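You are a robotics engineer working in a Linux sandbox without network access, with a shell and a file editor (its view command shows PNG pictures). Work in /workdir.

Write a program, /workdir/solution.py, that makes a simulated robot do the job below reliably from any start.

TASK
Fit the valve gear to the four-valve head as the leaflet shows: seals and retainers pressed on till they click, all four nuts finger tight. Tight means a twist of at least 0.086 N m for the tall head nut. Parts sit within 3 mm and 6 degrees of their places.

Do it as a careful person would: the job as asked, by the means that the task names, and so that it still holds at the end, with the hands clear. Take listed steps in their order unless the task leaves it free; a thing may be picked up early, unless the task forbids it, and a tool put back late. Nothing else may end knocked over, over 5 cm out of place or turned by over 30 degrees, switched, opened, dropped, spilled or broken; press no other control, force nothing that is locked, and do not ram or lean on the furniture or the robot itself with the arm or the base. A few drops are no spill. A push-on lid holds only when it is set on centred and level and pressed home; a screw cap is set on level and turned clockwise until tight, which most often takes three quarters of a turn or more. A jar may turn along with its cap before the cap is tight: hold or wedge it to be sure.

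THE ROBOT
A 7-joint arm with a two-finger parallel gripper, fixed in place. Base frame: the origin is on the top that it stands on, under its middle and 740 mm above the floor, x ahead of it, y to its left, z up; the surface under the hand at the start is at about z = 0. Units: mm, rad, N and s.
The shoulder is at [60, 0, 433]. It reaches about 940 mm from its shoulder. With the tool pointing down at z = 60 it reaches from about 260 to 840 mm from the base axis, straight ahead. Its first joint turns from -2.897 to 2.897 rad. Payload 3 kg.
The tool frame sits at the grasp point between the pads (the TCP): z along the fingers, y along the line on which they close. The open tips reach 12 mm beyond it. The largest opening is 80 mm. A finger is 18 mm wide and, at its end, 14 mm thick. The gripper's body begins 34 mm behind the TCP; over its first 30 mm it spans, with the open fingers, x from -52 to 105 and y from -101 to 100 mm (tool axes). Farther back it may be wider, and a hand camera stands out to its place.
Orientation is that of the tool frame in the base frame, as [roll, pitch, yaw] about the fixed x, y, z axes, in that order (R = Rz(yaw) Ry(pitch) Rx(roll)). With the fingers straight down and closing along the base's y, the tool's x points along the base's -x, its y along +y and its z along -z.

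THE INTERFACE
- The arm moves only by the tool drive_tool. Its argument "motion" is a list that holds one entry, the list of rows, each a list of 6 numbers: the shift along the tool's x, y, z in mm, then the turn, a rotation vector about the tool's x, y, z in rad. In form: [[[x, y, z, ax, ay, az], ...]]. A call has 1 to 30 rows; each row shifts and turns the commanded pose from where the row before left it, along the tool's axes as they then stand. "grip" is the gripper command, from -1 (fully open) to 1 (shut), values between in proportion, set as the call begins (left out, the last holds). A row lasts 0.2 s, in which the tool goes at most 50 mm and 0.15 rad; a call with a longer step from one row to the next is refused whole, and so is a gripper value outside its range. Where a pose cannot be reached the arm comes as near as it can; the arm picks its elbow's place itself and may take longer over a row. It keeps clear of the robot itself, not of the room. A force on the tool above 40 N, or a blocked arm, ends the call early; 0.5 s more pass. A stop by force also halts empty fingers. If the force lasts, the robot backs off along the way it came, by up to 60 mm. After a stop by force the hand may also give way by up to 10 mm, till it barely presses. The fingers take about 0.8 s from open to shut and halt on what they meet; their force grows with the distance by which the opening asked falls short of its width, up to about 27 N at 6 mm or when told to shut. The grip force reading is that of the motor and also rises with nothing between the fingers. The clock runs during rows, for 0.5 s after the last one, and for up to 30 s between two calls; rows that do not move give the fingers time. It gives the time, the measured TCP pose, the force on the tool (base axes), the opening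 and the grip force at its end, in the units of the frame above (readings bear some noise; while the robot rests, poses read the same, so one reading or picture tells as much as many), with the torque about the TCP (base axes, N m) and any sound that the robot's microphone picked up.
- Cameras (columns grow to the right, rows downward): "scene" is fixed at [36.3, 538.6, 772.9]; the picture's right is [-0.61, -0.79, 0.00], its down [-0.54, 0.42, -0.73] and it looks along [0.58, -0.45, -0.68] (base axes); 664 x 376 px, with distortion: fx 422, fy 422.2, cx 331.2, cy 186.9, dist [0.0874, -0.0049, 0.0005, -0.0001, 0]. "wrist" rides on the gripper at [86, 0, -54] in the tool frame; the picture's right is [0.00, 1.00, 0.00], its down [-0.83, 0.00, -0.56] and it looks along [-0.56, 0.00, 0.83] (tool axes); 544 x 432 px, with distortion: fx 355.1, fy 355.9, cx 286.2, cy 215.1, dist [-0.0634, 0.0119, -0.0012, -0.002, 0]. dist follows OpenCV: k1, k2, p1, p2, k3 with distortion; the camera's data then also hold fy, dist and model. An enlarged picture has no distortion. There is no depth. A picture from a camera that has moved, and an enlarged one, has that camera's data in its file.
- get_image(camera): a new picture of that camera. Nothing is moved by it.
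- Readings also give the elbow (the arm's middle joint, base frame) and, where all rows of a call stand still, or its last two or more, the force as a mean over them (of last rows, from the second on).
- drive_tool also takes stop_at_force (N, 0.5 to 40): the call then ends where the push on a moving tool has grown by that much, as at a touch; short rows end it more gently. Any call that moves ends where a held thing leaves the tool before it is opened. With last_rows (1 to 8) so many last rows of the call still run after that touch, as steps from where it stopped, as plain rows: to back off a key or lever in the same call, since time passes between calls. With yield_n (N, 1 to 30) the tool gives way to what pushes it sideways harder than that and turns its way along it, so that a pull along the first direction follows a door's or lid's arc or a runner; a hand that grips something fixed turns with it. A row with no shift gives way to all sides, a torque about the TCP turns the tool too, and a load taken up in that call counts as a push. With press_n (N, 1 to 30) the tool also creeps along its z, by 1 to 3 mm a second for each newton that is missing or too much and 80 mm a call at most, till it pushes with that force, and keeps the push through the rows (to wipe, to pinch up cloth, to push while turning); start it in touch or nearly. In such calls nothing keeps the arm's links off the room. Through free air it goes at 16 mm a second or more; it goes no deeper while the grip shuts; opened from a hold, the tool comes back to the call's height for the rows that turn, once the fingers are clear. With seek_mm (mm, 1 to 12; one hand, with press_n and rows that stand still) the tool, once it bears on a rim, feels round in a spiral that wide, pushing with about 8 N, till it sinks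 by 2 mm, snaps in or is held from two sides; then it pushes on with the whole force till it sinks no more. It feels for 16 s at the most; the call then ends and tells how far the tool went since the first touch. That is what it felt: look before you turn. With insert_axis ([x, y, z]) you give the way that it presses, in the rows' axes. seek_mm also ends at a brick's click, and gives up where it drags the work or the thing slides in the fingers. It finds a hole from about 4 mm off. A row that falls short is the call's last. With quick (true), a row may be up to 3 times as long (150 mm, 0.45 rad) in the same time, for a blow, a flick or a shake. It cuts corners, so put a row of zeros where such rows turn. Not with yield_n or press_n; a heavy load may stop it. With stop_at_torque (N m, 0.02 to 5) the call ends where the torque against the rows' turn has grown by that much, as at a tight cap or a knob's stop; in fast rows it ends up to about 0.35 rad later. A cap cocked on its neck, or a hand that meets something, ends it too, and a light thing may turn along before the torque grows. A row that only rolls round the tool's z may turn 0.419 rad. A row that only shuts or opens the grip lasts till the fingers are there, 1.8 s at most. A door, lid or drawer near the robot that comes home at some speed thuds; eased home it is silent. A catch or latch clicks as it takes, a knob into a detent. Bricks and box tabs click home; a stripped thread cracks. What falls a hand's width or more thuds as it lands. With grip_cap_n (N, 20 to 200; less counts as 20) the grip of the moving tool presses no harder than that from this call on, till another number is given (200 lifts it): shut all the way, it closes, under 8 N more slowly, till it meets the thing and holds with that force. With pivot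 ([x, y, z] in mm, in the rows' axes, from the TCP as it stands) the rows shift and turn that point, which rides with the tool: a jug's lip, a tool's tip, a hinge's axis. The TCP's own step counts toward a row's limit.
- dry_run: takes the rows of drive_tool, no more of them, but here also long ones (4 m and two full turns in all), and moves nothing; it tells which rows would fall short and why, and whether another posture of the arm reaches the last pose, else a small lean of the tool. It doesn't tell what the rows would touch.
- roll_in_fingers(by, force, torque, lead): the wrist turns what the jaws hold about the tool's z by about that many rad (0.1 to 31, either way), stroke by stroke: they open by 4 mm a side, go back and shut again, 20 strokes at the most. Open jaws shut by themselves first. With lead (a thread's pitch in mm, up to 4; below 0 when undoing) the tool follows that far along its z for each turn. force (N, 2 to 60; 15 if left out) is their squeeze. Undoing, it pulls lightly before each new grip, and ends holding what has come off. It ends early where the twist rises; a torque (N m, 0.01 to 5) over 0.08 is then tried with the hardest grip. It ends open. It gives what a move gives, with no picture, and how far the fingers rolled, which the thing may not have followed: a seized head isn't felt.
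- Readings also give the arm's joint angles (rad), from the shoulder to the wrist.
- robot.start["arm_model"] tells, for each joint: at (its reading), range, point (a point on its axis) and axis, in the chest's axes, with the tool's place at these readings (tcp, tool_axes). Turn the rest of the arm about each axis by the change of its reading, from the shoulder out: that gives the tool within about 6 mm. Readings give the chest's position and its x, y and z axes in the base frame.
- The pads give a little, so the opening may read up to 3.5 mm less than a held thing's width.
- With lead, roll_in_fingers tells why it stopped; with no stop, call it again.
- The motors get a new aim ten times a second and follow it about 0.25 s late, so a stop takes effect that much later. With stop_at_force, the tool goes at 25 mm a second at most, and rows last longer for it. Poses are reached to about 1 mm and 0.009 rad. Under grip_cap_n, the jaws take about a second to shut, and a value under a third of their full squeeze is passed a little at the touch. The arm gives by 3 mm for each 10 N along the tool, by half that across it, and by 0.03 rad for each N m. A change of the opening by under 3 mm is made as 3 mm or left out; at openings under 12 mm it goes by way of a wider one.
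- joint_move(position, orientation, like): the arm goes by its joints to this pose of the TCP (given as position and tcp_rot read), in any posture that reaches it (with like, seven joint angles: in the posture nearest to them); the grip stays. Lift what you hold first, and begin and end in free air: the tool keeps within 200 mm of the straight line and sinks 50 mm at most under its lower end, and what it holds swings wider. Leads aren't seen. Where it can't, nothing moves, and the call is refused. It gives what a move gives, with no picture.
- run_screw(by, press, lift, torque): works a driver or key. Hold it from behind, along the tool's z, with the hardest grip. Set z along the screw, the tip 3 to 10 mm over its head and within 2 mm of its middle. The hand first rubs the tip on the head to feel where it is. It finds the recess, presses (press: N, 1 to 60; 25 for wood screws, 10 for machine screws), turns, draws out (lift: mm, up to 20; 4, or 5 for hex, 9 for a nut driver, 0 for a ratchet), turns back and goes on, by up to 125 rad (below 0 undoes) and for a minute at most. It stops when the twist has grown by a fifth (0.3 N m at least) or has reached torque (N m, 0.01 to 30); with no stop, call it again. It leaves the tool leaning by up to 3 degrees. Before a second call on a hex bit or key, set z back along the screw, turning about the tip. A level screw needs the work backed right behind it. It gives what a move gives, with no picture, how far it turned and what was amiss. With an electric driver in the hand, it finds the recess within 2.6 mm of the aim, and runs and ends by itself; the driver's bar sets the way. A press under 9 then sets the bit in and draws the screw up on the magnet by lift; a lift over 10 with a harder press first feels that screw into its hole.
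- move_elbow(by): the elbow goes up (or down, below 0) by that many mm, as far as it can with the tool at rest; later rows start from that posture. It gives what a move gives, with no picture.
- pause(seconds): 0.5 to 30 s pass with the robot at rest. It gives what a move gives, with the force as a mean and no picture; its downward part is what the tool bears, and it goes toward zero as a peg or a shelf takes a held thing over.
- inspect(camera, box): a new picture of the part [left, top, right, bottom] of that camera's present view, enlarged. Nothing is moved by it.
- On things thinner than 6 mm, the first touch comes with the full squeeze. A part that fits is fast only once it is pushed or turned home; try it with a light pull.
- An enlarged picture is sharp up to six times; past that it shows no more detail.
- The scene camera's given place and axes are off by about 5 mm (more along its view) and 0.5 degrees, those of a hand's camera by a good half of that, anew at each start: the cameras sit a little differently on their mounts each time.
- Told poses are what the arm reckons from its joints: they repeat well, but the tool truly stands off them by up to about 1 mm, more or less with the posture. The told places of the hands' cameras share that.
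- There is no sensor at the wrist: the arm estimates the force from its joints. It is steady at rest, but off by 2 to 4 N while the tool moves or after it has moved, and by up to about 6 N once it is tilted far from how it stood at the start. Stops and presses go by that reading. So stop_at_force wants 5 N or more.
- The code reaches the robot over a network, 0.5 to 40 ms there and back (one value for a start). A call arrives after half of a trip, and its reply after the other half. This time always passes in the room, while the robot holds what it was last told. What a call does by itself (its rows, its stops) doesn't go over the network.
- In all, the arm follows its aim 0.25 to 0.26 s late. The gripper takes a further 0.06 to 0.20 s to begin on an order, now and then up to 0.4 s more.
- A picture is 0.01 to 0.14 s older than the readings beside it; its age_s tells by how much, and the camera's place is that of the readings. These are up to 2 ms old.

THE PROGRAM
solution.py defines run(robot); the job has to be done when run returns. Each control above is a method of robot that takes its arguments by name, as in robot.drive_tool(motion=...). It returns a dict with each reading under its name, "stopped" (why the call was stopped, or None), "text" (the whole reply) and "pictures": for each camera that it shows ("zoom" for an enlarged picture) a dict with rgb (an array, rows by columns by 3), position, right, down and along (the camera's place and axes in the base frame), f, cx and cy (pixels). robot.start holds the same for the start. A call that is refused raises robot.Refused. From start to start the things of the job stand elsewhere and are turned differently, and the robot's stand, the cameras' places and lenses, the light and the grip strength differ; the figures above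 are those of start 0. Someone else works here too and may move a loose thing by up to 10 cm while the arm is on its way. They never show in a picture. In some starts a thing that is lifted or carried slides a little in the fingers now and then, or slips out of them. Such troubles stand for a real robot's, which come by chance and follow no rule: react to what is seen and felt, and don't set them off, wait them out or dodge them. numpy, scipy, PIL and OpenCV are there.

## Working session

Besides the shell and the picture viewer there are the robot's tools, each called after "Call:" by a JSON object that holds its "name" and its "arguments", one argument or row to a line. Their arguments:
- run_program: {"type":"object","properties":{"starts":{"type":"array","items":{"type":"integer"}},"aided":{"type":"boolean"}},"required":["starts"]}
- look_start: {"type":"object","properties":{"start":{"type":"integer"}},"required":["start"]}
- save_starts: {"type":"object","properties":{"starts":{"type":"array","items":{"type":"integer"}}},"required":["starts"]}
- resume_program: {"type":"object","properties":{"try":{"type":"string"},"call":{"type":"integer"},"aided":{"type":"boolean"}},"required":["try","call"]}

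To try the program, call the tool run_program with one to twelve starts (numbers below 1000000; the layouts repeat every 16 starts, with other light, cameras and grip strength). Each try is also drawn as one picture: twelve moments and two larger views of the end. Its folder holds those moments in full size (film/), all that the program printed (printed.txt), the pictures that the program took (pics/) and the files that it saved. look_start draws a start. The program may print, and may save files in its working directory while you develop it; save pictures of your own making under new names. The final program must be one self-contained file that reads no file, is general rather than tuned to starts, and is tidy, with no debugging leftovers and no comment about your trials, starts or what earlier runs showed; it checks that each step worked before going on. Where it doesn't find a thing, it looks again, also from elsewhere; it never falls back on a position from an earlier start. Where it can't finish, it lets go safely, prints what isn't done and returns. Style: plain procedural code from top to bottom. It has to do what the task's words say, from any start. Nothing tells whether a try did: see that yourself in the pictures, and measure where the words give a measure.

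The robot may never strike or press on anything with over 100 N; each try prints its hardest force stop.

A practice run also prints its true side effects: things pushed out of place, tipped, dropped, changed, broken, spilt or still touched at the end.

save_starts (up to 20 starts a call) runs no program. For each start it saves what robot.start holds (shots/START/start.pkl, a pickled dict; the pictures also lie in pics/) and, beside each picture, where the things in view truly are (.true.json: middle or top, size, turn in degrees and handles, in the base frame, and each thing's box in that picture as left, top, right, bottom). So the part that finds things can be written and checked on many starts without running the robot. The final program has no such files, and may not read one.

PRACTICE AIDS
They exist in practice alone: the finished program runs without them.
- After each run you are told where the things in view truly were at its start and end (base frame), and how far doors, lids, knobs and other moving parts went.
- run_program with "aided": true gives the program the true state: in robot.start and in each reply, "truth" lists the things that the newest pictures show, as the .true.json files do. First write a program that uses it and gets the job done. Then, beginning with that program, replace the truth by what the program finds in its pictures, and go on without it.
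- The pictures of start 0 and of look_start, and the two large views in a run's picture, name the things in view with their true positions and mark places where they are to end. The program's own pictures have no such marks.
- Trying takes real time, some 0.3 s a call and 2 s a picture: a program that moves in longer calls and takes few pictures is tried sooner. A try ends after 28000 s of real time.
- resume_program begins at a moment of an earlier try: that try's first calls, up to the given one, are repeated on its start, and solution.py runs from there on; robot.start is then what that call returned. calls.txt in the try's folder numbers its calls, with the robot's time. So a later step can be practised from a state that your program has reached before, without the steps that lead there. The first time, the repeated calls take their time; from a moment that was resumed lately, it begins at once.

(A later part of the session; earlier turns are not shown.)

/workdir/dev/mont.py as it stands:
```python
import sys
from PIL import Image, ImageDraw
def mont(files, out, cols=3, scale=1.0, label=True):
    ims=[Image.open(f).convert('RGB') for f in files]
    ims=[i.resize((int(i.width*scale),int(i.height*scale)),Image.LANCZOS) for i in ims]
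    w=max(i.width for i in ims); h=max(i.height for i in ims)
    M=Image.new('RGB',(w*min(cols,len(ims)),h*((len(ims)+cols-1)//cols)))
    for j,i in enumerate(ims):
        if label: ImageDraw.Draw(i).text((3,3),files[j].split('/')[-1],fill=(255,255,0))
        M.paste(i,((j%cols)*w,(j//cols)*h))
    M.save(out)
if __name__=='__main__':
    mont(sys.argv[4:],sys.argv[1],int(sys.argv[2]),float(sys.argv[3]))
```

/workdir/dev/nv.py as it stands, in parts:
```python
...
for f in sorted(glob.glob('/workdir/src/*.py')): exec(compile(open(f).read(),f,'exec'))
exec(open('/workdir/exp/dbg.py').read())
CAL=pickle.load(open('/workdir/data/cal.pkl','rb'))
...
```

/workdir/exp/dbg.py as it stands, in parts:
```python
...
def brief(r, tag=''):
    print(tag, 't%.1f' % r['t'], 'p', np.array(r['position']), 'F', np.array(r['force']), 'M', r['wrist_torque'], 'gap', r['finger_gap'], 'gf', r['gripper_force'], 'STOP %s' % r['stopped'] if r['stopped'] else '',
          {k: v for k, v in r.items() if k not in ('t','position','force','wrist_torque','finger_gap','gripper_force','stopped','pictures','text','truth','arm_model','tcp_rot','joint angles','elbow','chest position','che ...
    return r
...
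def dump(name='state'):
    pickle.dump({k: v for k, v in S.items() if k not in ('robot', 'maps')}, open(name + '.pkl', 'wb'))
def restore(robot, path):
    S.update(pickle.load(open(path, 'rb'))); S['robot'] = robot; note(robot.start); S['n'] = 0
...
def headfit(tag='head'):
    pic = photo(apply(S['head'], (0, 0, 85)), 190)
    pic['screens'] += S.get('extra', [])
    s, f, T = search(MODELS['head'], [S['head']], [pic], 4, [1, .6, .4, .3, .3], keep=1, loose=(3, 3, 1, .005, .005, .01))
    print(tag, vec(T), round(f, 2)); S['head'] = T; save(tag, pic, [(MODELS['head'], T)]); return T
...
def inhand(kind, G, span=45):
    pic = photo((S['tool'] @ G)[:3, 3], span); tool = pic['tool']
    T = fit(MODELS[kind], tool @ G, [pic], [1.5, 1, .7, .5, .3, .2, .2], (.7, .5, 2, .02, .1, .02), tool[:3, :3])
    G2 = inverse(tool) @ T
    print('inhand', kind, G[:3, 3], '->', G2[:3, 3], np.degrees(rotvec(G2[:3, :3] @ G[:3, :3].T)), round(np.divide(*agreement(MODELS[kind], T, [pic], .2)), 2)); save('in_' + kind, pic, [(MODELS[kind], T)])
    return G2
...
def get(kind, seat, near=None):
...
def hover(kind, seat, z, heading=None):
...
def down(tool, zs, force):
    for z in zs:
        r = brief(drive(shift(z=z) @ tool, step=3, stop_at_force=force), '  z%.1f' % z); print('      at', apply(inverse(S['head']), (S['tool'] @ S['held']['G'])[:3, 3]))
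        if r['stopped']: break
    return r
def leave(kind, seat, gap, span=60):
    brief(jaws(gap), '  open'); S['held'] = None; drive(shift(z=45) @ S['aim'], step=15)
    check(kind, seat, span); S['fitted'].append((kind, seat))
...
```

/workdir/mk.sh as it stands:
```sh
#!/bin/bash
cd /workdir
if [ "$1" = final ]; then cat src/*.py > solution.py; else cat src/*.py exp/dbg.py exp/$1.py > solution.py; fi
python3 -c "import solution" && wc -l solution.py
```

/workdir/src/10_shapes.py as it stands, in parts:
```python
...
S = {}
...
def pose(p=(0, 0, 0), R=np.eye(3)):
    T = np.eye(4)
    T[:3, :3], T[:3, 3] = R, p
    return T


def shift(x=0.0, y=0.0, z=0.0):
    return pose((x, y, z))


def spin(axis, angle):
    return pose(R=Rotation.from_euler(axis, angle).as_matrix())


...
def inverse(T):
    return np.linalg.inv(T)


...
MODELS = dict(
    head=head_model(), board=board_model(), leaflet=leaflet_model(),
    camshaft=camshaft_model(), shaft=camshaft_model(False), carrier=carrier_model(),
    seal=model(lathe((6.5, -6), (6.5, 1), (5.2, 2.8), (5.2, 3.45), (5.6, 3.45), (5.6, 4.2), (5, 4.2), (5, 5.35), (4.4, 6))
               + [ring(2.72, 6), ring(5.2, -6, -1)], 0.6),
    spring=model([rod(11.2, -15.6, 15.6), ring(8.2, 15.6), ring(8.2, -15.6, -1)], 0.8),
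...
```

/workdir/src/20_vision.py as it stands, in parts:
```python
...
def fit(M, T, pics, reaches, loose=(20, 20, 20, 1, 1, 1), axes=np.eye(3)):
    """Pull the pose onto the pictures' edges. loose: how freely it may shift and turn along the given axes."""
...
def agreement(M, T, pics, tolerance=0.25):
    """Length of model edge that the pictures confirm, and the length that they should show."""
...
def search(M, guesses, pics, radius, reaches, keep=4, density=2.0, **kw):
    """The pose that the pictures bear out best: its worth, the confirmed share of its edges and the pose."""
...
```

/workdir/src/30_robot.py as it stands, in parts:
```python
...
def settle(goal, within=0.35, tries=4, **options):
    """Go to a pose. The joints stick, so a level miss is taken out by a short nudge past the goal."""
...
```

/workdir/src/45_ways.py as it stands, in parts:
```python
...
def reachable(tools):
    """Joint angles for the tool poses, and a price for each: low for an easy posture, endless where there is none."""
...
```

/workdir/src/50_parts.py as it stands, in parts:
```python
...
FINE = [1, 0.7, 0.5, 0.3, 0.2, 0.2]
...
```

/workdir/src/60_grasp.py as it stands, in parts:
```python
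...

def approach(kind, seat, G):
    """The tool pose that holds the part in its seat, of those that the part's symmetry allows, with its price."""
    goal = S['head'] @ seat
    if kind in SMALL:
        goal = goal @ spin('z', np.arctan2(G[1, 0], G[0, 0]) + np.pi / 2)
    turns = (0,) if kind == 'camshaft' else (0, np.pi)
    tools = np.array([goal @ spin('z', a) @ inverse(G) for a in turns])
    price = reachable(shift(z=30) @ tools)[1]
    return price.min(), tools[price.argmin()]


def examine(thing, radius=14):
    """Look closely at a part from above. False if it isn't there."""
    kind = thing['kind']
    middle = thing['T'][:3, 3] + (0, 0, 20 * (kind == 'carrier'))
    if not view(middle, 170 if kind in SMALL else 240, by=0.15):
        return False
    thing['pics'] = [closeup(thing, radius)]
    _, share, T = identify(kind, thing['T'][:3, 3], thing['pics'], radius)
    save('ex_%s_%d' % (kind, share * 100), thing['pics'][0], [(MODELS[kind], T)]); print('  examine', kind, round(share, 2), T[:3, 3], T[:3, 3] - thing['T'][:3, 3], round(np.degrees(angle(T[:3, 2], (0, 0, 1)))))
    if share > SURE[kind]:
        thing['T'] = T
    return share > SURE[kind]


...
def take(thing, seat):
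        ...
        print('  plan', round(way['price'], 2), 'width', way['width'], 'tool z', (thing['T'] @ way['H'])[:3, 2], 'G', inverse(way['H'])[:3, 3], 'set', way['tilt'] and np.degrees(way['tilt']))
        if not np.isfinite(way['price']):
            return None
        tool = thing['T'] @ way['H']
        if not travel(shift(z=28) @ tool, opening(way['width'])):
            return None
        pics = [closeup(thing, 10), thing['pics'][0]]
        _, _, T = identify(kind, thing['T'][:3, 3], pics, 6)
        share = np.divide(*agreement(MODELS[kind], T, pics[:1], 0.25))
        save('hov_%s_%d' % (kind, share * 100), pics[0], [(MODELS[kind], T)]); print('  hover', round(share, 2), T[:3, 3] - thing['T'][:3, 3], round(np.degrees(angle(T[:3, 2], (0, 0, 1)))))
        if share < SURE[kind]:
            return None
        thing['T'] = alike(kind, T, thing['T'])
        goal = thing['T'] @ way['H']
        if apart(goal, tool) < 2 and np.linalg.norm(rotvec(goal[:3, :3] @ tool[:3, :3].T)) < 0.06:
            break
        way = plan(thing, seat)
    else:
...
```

View /tmp/m.png

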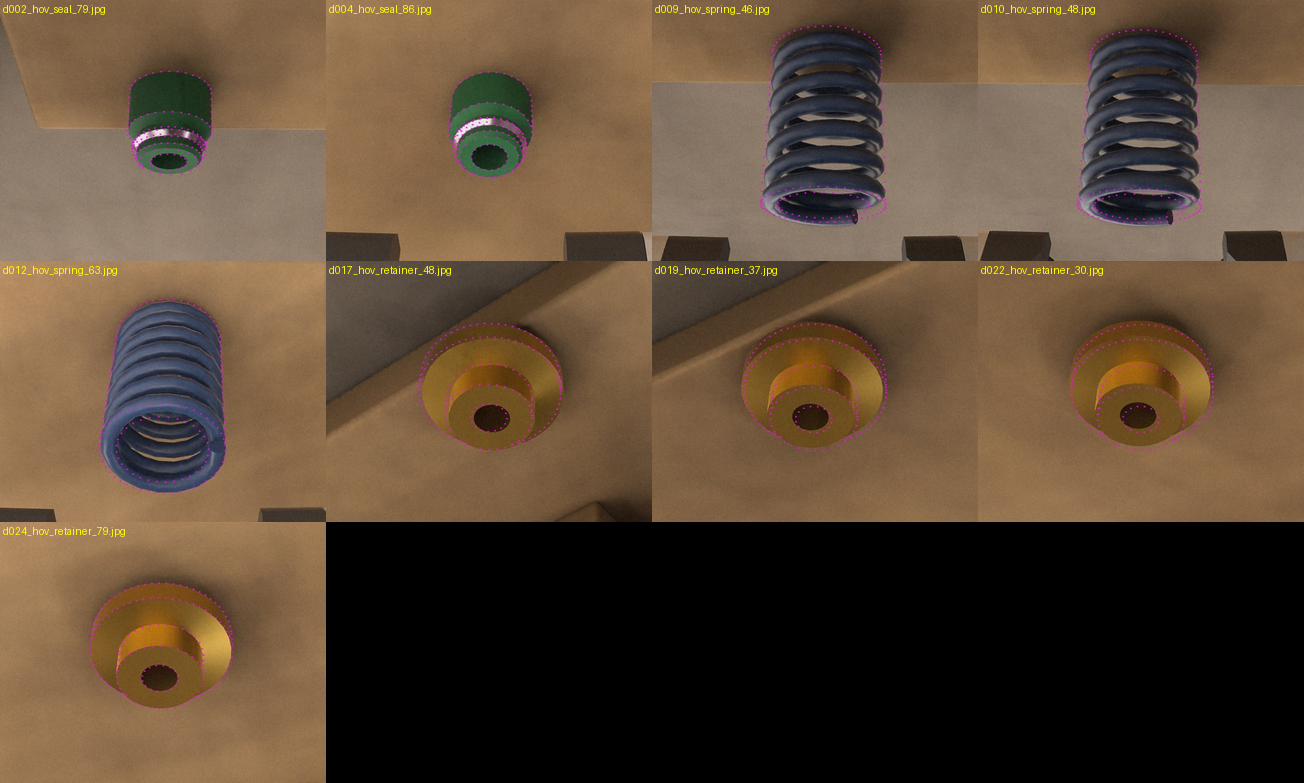

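```bash
cd /workdir && grep -n -A1 "^z" runs/009_start0/printed.txt | cut -c1-190 | grep -v "^--" | tail -22; tail -8 runs/009_start0/printed.txt | cut -c1-400; sed -n '85,100p' runs/015_start0/calls.txt | cut -c1-200; python3 dev/mont.py /tmp/m.png 3 0.8 runs/015_start0/d006*.jpg runs/015_start0/d007*.jpg runs/009_start0/d*after*.jpg runs/015_start0/d015*.jpg runs/015_start0/d026*.jpg runs/015_start0/d027*.jpg
```

```text
23:z104 t24.4 p [507.1  -5.5 115.7] F [-0.3 -3.7  2.9] M [-0.04, 0.13, 0.12] gap 11.8 gf 27.0  {"joints allow a turn about the tool's z of": [4.538, -2.967]}
24-   seal at [ 32.44  15.85 106.11]
25:z100 t25.3 p [507.   -5.5 113.1] F [-0.6 -5.3  8.4] M [0.18, 0.36, 0.13] gap 11.8 gf 26.1  {"joints allow a turn about the tool's z of": [4.538, -2.967]}
26-   seal at [ 32.54  15.83 103.51]
27:z92 t26.4 p [506.8  -5.1 102.9] F [-0.7 -3.   2. ] M [-0.02, -0.06, 0.01] gap 11.8 gf 27.0  {"joints allow a turn about the tool's z of": [4.538, -2.967]}
28-   seal at [32.75 15.41 93.31]
29:z85 t27.6 p [506.8  -4.9  95.7] F [ 2.7 -2.3  2.4] M [0.09, 0.23, 0.03] gap 11.8 gf 26.6  {"joints allow a turn about the tool's z of": [4.538, -2.967]}
30-   seal at [32.75 15.2  86.11]
31:z81 t28.5 p [506.8  -5.1  92.9] F [ 0.7 -2.5  3.1] M [-0.03, 0.14, 0.01] gap 11.8 gf 27.3  {"joints allow a turn about the tool's z of": [4.538, -2.967]}
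32-   seal at [32.75 15.4  83.31]
33:z79 t29.2 p [507.   -5.   92.7] F [-0.9 -2.3 10.2] M [-0.02, 0.14, 0.01] gap 11.8 gf 26.9  {"joints allow a turn about the tool's z of": [4.538, -2.967]}
34-   seal at [32.53 15.3  83.11]
35:z77 t29.9 p [506.8  -5.3  91.9] F [-1.9 -3.1 12.8] M [-0.14, 0.22, 0.11] gap 11.8 gf 26.7  {"joints allow a turn about the tool's z of": [4.538, -2.967], 'heard': 'snap'}
36-   seal at [32.75 15.61 82.31]
37:z76 t30.7 p [506.8  -5.3  91.8] F [-4.2 -3.1 17.2] M [-0.08, 0.24, 0.05] gap 11.8 gf 27.2  {"joints allow a turn about the tool's z of": [4.538, -2.967]}
38-   seal at [32.73 15.62 82.21]
39:z75 t31.4 p [506.8  -5.2  91.8] F [-3.1 -2.6 16.9] M [-0.06, 0.21, 0.06] gap 11.8 gf 27.1  {"joints allow a turn about the tool's z of": [4.538, -2.967]}
40-   seal at [32.73 15.51 82.21]
41:z74 t32.1 p [506.8  -5.2  91.7] F [-4.6 -2.5 20.2] M [-0.1, 0.23, 0.08] gap 11.8 gf 27.1  {"joints allow a turn about the tool's z of": [4.538, -2.967]}
42-   seal at [32.73 15.52 82.11]
43:z73 t32.8 p [506.8  -5.2  91.6] F [-4.7 -2.4 22.1] M [-0.11, 0.25, 0.06] gap 11.8 gf 26.8  {"joints allow a turn about the tool's z of": [4.538, -2.967]}
44-   seal at [32.74 15.52 82.01]
joint angles: [-0.211, 0.522, 0.119, 2.484, -0.408, 0.145, -1.276]
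elbow: [285.0, -38.0, 666.0]
joints allow a turn about the tool's z of: [4.538, -2.967]
chest position: [-0.2, 0.0, 433.1]
chest axes: [[1.0, 0.0, 0.0004], [0.0, 1.0, 0.0], [-0.0004, 0.0, 1.0]]
inhand seal [-0.3  -0.33  8.95] -> [-0.32  0.21  8.63] [-0.1  -0.28  0.  ] 0.65
open t34.2 p [506.8  -5.1  91.5] F [-0.2  0.9  0.4] M [-0.06, 0.12, 0.07] gap 17.8 gf 0.0  {'mean force': [0.23, 0.26, 0.68], "joints allow a turn about the tool's z of": [4.538, -2.967]}
up t35.1 p [506.3  -4.6 133.3] F [0.8 0.9 0.4] M [-0.1, 0.19, -0.09] gap 17.8 gf 0.2  {"joints allow a turn about the tool's z of": [4.538, -2.793]}
85 104.8 s drive_tool
86 105.7 s drive_tool
87 106.8 s drive_tool
88 107.6 s drive_tool
89 113.9 s drive_tool
90 113.9 s inspect
91 114.1 s inspect
92 114.9 s drive_tool
93 116.0 s drive_tool
94 117.1 s drive_tool
95 118.3 s drive_tool
96 119.4 s drive_tool
97 120.5 s drive_tool
98 121.6 s drive_tool
99 122.5 s drive_tool
100 125.2 s drive_tool
```

View /tmp/m.png

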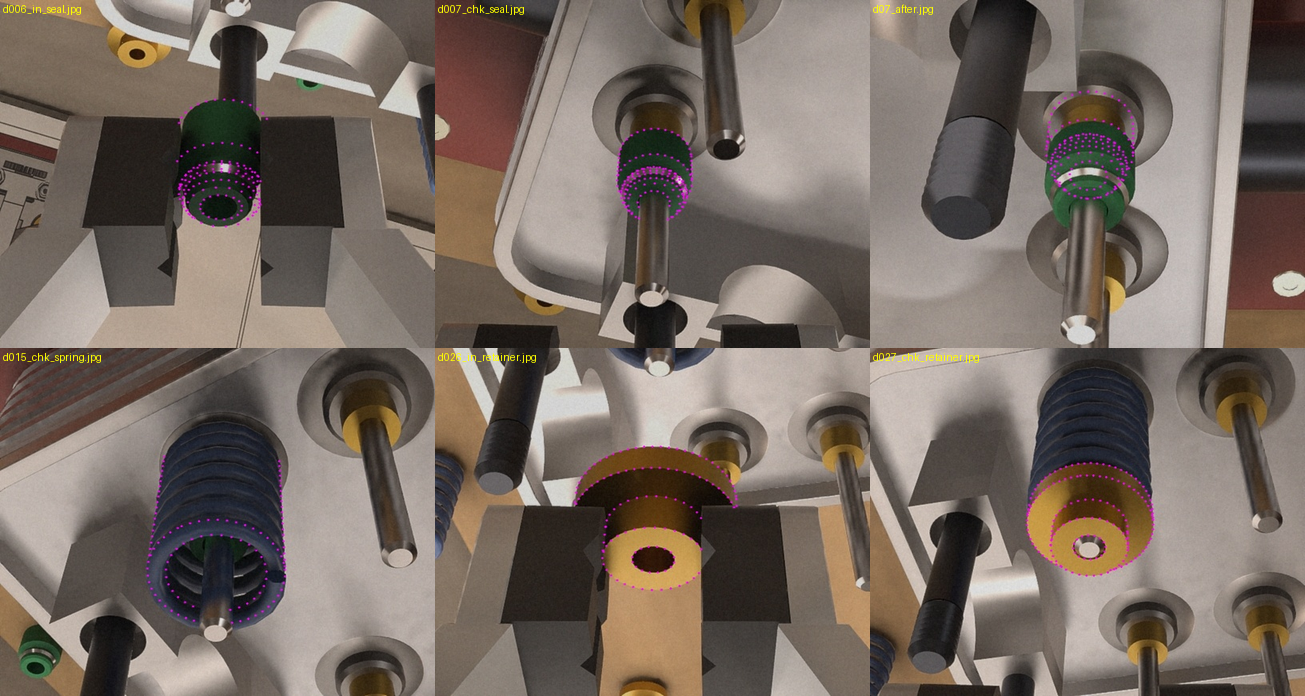

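```bash
cd /workdir
python3 - <<'E'
s=open('/workdir/src/60_grasp.py').read()
s=s.replace("""        share = np.divide(*agreement(MODELS[kind], T, pics[:1], 0.25))
""","""        T = fit(MODELS[kind], T, pics[:1], FINE, (2, 2, 0.01, 1e-4, 1e-4, 0.05))
        share = np.divide(*agreement(MODELS[kind], T, pics[:1], 0.25))
""")
a=s.index("def approach("); b=s.index("def examine(")
s=s[:a]+'''def approach(kind, seat, G, headings=(90, 270)):
    """The tool pose that holds the part in its seat, of those that the part's symmetry allows, with its price."""
    goal = S['head'] @ seat
    tools = [goal @ inverse(G)]
    if kind != 'camshaft':
        now = np.arctan2(-G[0, 1], -G[0, 0])
        turns = (0, np.pi) if kind == 'carrier' else np.radians(headings) - now
        tools = [goal @ spin('z', a) @ inverse(G) for a in turns]
    tools = np.array(tools)
    price = reachable(shift(z=30) @ tools)[1]
    return price.min(), tools[price.argmin()]


'''+s[b:]
open('/workdir/src/60_grasp.py','w').write(s)
s=open('/workdir/exp/dbg.py').read()
s=s.replace("[1, .6, .4, .3, .3], keep=1, loose=(3, 3, 1, .005, .005, .01))","[1, .6, .4, .3, .3], keep=1, loose=(3, 3, .01, 1e-5, 1e-5, .01))")
s=s.replace("search(MODELS['head'], [S['head']], [pic], 4,","search(MODELS['head'], [pose((*S['head'][:2, 3], S['board'][2, 3])) @ spin('z', np.arctan2(*S['head'][1::-1, 0]))], [pic], 4,")
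open('/workdir/exp/dbg.py','w').write(s)
E
cat > exp/e6.py <<'E'
def run(robot):
    restore(robot, '/workdir/runs/015_start0/state.pkl')
    kind = 'camshaft'; seat = shift(z=89)
    way = get(kind, seat, (400, 44)); brief(robot.pause(seconds=1), 'wait')
    G = inhand(kind, S['held']['G'], 130)
    tool = hover(kind, seat, 55); dump('cam')
    settle(shift(z=34) @ tool); down(tool, (14,), 8); settle(shift(z=10) @ tool); down(tool, (5, 2, 0, -2), 8)
    leave(kind, seat, 78, 140)
    dump()
E
./mk.sh e6
```

```text
1283 solution.py
```

Call:
{"name": "resume_program", "arguments": {
  "try": "015_start0",
  "call": 168
}}

```text
start 0: the program ran to its end; ended at 352 s after 75 calls; force stops 0; side effects: none; picture: runs/016_start0/film.png
truly, at the start (base frame, mm): valve spring middle [702.0, 180.0, 17.0], turned -33.0 degrees; valve spring middle [625.0, -116.0, 29.0], turned -119.0 degrees; valve spring middle [875.0, -5.0, 29.0], turned 36.0 degrees; valve spring middle [555.0, 153.0, 29.0], turned -93.0 degrees; camshaft middle [404.0, 48.0, 32.0], turned 172.0 degrees; hollow dowel middle [240.0, 52.0, 20.0], turned -64.0 degrees; hollow dowel middle [471.0, 123.0, 20.0], turned 87.0 degrees; rocker carrier middle [275.0, -40.0, 32.0], turned 180.0 degrees; stem seal middle [436.0, 132.0, 18.0], turned -91.0 degrees; spring retainer middle [783.0, -74.0, 18.0], turned 55.0 degrees; stem seal middle [567.0, -108.0, 18.0], turned 160.0 degrees; spring retainer middle [737.0, -110.0, 18.0], turned 154.0 degrees; stem seal middle [877.0, -96.0, 18.0], turned -39.0 degrees; spring retainer middle [507.0, -115.0, 18.0], turned 158.0 degrees; stem seal middle [832.0, -115.0, 18.0], turned -5.0 degrees; spring retainer middle [796.0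, 48.0, 18.0], turned -61.0 degrees
truly, at the end (base frame, mm): valve spring middle [702.0, 180.0, 17.0], turned -33.0 degrees; valve spring middle [625.0, -116.0, 29.0], turned -119.0 degrees; valve spring middle [507.0, -5.0, 84.0], turned 66.0 degrees; valve spring middle [555.0, 153.0, 29.0], turned -93.0 degrees; camshaft middle [737.0, 49.0, 29.0], turned -179.0 degrees; hollow dowel middle [240.0, 52.0, 20.0], turned -64.0 degrees; hollow dowel middle [471.0, 123.0, 20.0], turned 87.0 degrees; rocker carrier middle [275.0, -40.0, 32.0], turned 180.0 degrees; stem seal middle [436.0, 132.0, 18.0], turned -91.0 degrees; spring retainer middle [783.0, -74.0, 18.0], turned 55.0 degrees; stem seal middle [567.0, -108.0, 18.0], turned 160.0 degrees; spring retainer middle [737.0, -110.0, 18.0], turned 154.0 degrees; stem seal middle [507.0, -5.0, 84.0], turned -51.0 degrees; spring retainer middle [507.0, -115.0, 18.0], turned 158.0 degrees; spring retainer middle [796.0, 48.0, 18.0], turned -61.0 degrees; tall head nut middle [516.0, 149.0, 19.0], turned -157.0 degrees
05   -9.53    0.17]
  set t268.4 p [733.7  19.7  36.2] F [-1.7 -0.1 -1.9] M [0.32, -0.13, 0.11] gap 23.8 gf 27.2  
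  examine camshaft 0.56 [721.77  15.2   27.97] [-11.9   -0.03  -1.51] 23
  plan 4.53 width 26.0 tool z [ 0.06  0.02 -1.  ] G [ 2. -0.  7.] set 0.0
  hover 0.65 [ 0.69 -0.16  0.87] 26
  plan 4.79 width 26.0 tool z [-0.07  0.02 -1.  ] G [ 2. -0.  7.] set 0.0
  hover 0.55 [-0.18  0.07 -0.33] 27
  down t304.7 p [722.6  17.2  34. ] F [-0.5 -0.9  1.9] M [0.21, -0.01, -0.14] gap 33.4 gf 0.0  
  miss [-0.19 -0.07  1.53  0.1  -0.18  0.16]
  shut t305.9 p [722.5  17.2  34.4] F [-1.6  0.2  3.5] M [0.07, -0.08, -0.13] gap 24.8 gf 27.2  
  lift t307.0 p [722.2  17.   46.3] F [ 0.7  0.4 -2.8] M [-0.02, -0.02, -0.34] gap 24.8 gf 27.0  
  cpu 9.6
  place [-194.17   -4.84   31.89    0.13   30.2     0.17]
  set t311.2 p [733.8  17.2  35.3] F [-0.3  0.5 -1. ] M [0.02, -0.07, -0.09] gap 24.8 gf 27.4  
  examine camshaft 0.58 [741.07  15.17  27.92] [ 7.33  0.15 -1.9 ] 9
  plan 0.01 width 70.6 tool z [-0.03  0.02 -1.  ] G [-0.   0.  25.6] set None
  hover 0.61 [ 0.55 -0.53  1.26] 12
  down t331.9 p [741.9  14.   56.7] F [-0.6  0.   4.8] M [0.27, 0.06, 0.02] gap 79.8 gf 0.1  
  miss [-1.21 -0.11 -1.9  -0.39 -0.28 -0.02]
  shut t333.4 p [741.6  14.2  55.2] F [0.4 0.3 4.5] M [0.07, 0.19, 0.02] gap 0.0 gf 21.2  
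  lift t334.6 p [740.3  14.4  65.7] F [0.4 1.1 0.2] M [0.01, 0.07, -0.07] gap 0.0 gf 21.3  
  cpu 6.0
wait t336.1 p [740.3  14.4  65.6] F [0.4 1.  0.3] M [0.03, 0.07, -0.07] gap 0.0 gf 21.5  
inhand camshaft [ 1.35 -0.08 27.49] -> [ 1.26  0.02 26.28] [ 0.31 -0.04 -0.07] 0.15
head [ 540.09   10.21    0.64   -0.     -0.   -179.92] 0.8
inhand camshaft [ 1.35 -0.08 27.49] -> [ 1.45 -0.23 25.92] [-0.11 -0.23  0.11] 0.11
  z14.0 t346.2 p [546.   10.5 127.5] F [-0.3  1.4  0.6] M [0.11, -0.01, 0.09] gap 0.0 gf 20.6  
      at [  0.11  -0.22 101.6 ]
  z5.0 t347.8 p [546.3  10.5 118.4] F [-0.8  0.3  1.1] M [0.07, -0.06, 0.07] gap 0.0 gf 21.0  
      at [-0.24 -0.22 92.49]
  z2.0 t348.5 p [546.4  10.3 115.6] F [-0.3  1.2  1.9] M [0.0, 0.02, 0.13] gap 0.0 gf 21.3  
      at [-0.34 -0.02 89.69]
  z0.0 t349.2 p [546.3  10.6 113.4] F [ 0.3 -0.6  1.8] M [0.2, 0.01, 0.14] gap 0.0 gf 21.4  
      at [-0.19 -0.32 87.5 ]
  z-2.0 t350.0 p [546.   10.4 111.1] F [0.6 0.3 1.2] M [0.2, 0.02, 0.13] gap 0.0 gf 21.1  
      at [ 0.11 -0.17 85.2 ]
  open t351.3 p [545.7  11.  111.8] F [-0.8  0.2  0.6] M [0.22, 0.0, 0.06] gap 77.7 gf 0.0  
  check 0.16 [-0.03 -0.05 88.11 -0.04  0.    1.67]
```

```bash
cd /workdir && ls -la . src exp dev && wc -l src/* exp/*
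```

```text
.:
total 116
drwxr-xr-x 10 agent agent  4096 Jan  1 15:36 .
drwxr-xr-x 22 root  root   4096 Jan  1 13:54 ..
drwxr-xr-x  2 agent agent  4096 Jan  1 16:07 data
drwxr-xr-x  2 agent agent  4096 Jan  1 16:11 dev
drwxr-xr-x  2 agent agent  4096 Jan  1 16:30 exp
-rwxr-xr-x  1 agent agent   185 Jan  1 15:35 mk.sh
-rwxr-xr-x  1 agent agent   118 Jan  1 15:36 mont.sh
drwxr-xr-x  2 agent agent  4096 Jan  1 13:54 pics
drwxr-xr-x 33 agent agent  4096 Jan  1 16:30 runs
drwxr-xr-x 18 agent agent  4096 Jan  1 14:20 shots
-rw-r--r--  1 agent agent 64808 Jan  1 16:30 solution.py
drwxr-xr-x  2 agent agent  4096 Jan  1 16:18 src
drwxr-xr-x  3 agent agent  4096 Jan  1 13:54 start0

dev:
total 120
drwxr-xr-x  2 agent agent  4096 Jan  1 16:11 .
drwxr-xr-x 10 agent agent  4096 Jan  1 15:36 ..
-rw-r--r--  1 agent agent  2330 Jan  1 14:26 base.py
-rw-r--r--  1 agent agent  1824 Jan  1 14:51 board.py
-rw-r--r--  1 agent agent  3433 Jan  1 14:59 dv.py
-rw-r--r--  1 agent agent  2135 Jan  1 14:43 kin.py
-rw-r--r--  1 agent agent   835 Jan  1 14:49 meas.py
-rw-r--r--  1 agent agent   374 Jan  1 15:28 mkparts.py
-rw-r--r--  1 agent agent   651 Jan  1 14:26 mont.py
-rw-r--r--  1 agent agent  2033 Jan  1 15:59 nv.py
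-rw-r--r--  1 agent agent   800 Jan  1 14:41 showpk.py
-rw-r--r--  1 agent agent  3440 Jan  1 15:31 t_big.py
-rw-r--r--  1 agent agent  1627 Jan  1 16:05 t_col.py
-rw-r--r--  1 agent agent  1388 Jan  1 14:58 t_fing.py
-rw-r--r--  1 agent agent   539 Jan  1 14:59 t_fing2.py
-rw-r--r--  1 agent agent  3088 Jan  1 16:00 t_fix.py
-rw-r--r--  1 agent agent  1102 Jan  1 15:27 t_he.py
-rw-r--r--  1 agent agent  2531 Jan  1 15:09 t_head.py
-rw-r--r--  1 agent agent   765 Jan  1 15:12 t_head2.py
-rw-r--r--  1 agent agent   961 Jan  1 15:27 t_head3.py
-rw-r--r--  1 agent agent  1358 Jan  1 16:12 t_large.py
-rw-r--r--  1 agent agent  1381 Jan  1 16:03 t_leaf.py
-rw-r--r--  1 agent agent  1450 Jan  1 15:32 t_lobe.py
-rw-r--r--  1 agent agent   257 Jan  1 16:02 t_mos.py
-rw-r--r--  1 agent agent   553 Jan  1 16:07 t_scene.py
-rw-r--r--  1 agent agent  2520 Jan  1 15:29 t_small.py
-rw-r--r--  1 agent agent  1506 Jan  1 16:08 t_spot.py
-rw-r--r--  1 agent agent 10124 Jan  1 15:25 vis.py

exp:
total 40
drwxr-xr-x  2 agent agent 4096 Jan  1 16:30 .
drwxr-xr-x 10 agent agent 4096 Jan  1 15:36 ..
-rw-r--r--  1 agent agent 6305 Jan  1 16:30 dbg.py
-rw-r--r--  1 agent agent 1653 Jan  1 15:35 e1.py
-rw-r--r--  1 agent agent  774 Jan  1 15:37 e2.py
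-rw-r--r--  1 agent agent 2172 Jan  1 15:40 e3.py
-rw-r--r--  1 agent agent 1238 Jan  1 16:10 e4.py
-rw-r--r--  1 agent agent  705 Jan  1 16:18 e5.py
-rw-r--r--  1 agent agent  432 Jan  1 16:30 e6.py

src:
total 76
drwxr-xr-x  2 agent agent  4096 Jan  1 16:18 .
drwxr-xr-x 10 agent agent  4096 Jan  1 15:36 ..
-rw-r--r--  1 agent agent 10596 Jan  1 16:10 10_shapes.py
-rw-r--r--  1 agent agent  7682 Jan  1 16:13 20_vision.py
-rw-r--r--  1 agent agent  7537 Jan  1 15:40 30_robot.py
-rw-r--r--  1 agent agent  3720 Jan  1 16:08 40_scene.py
-rw-r--r--  1 agent agent  6814 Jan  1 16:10 45_ways.py
-rw-r--r--  1 agent agent  9134 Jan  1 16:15 50_parts.py
-rw-r--r--  1 agent agent 12588 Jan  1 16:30 60_grasp.py
  244 src/10_shapes.py
  164 src/20_vision.py
  161 src/30_robot.py
   67 src/40_scene.py
  127 src/45_ways.py
  173 src/50_parts.py
  241 src/60_grasp.py
   97 exp/dbg.py
   33 exp/e1.py
   16 exp/e2.py
   31 exp/e3.py
   19 exp/e4.py
   13 exp/e5.py
    9 exp/e6.py
 1395 total
```

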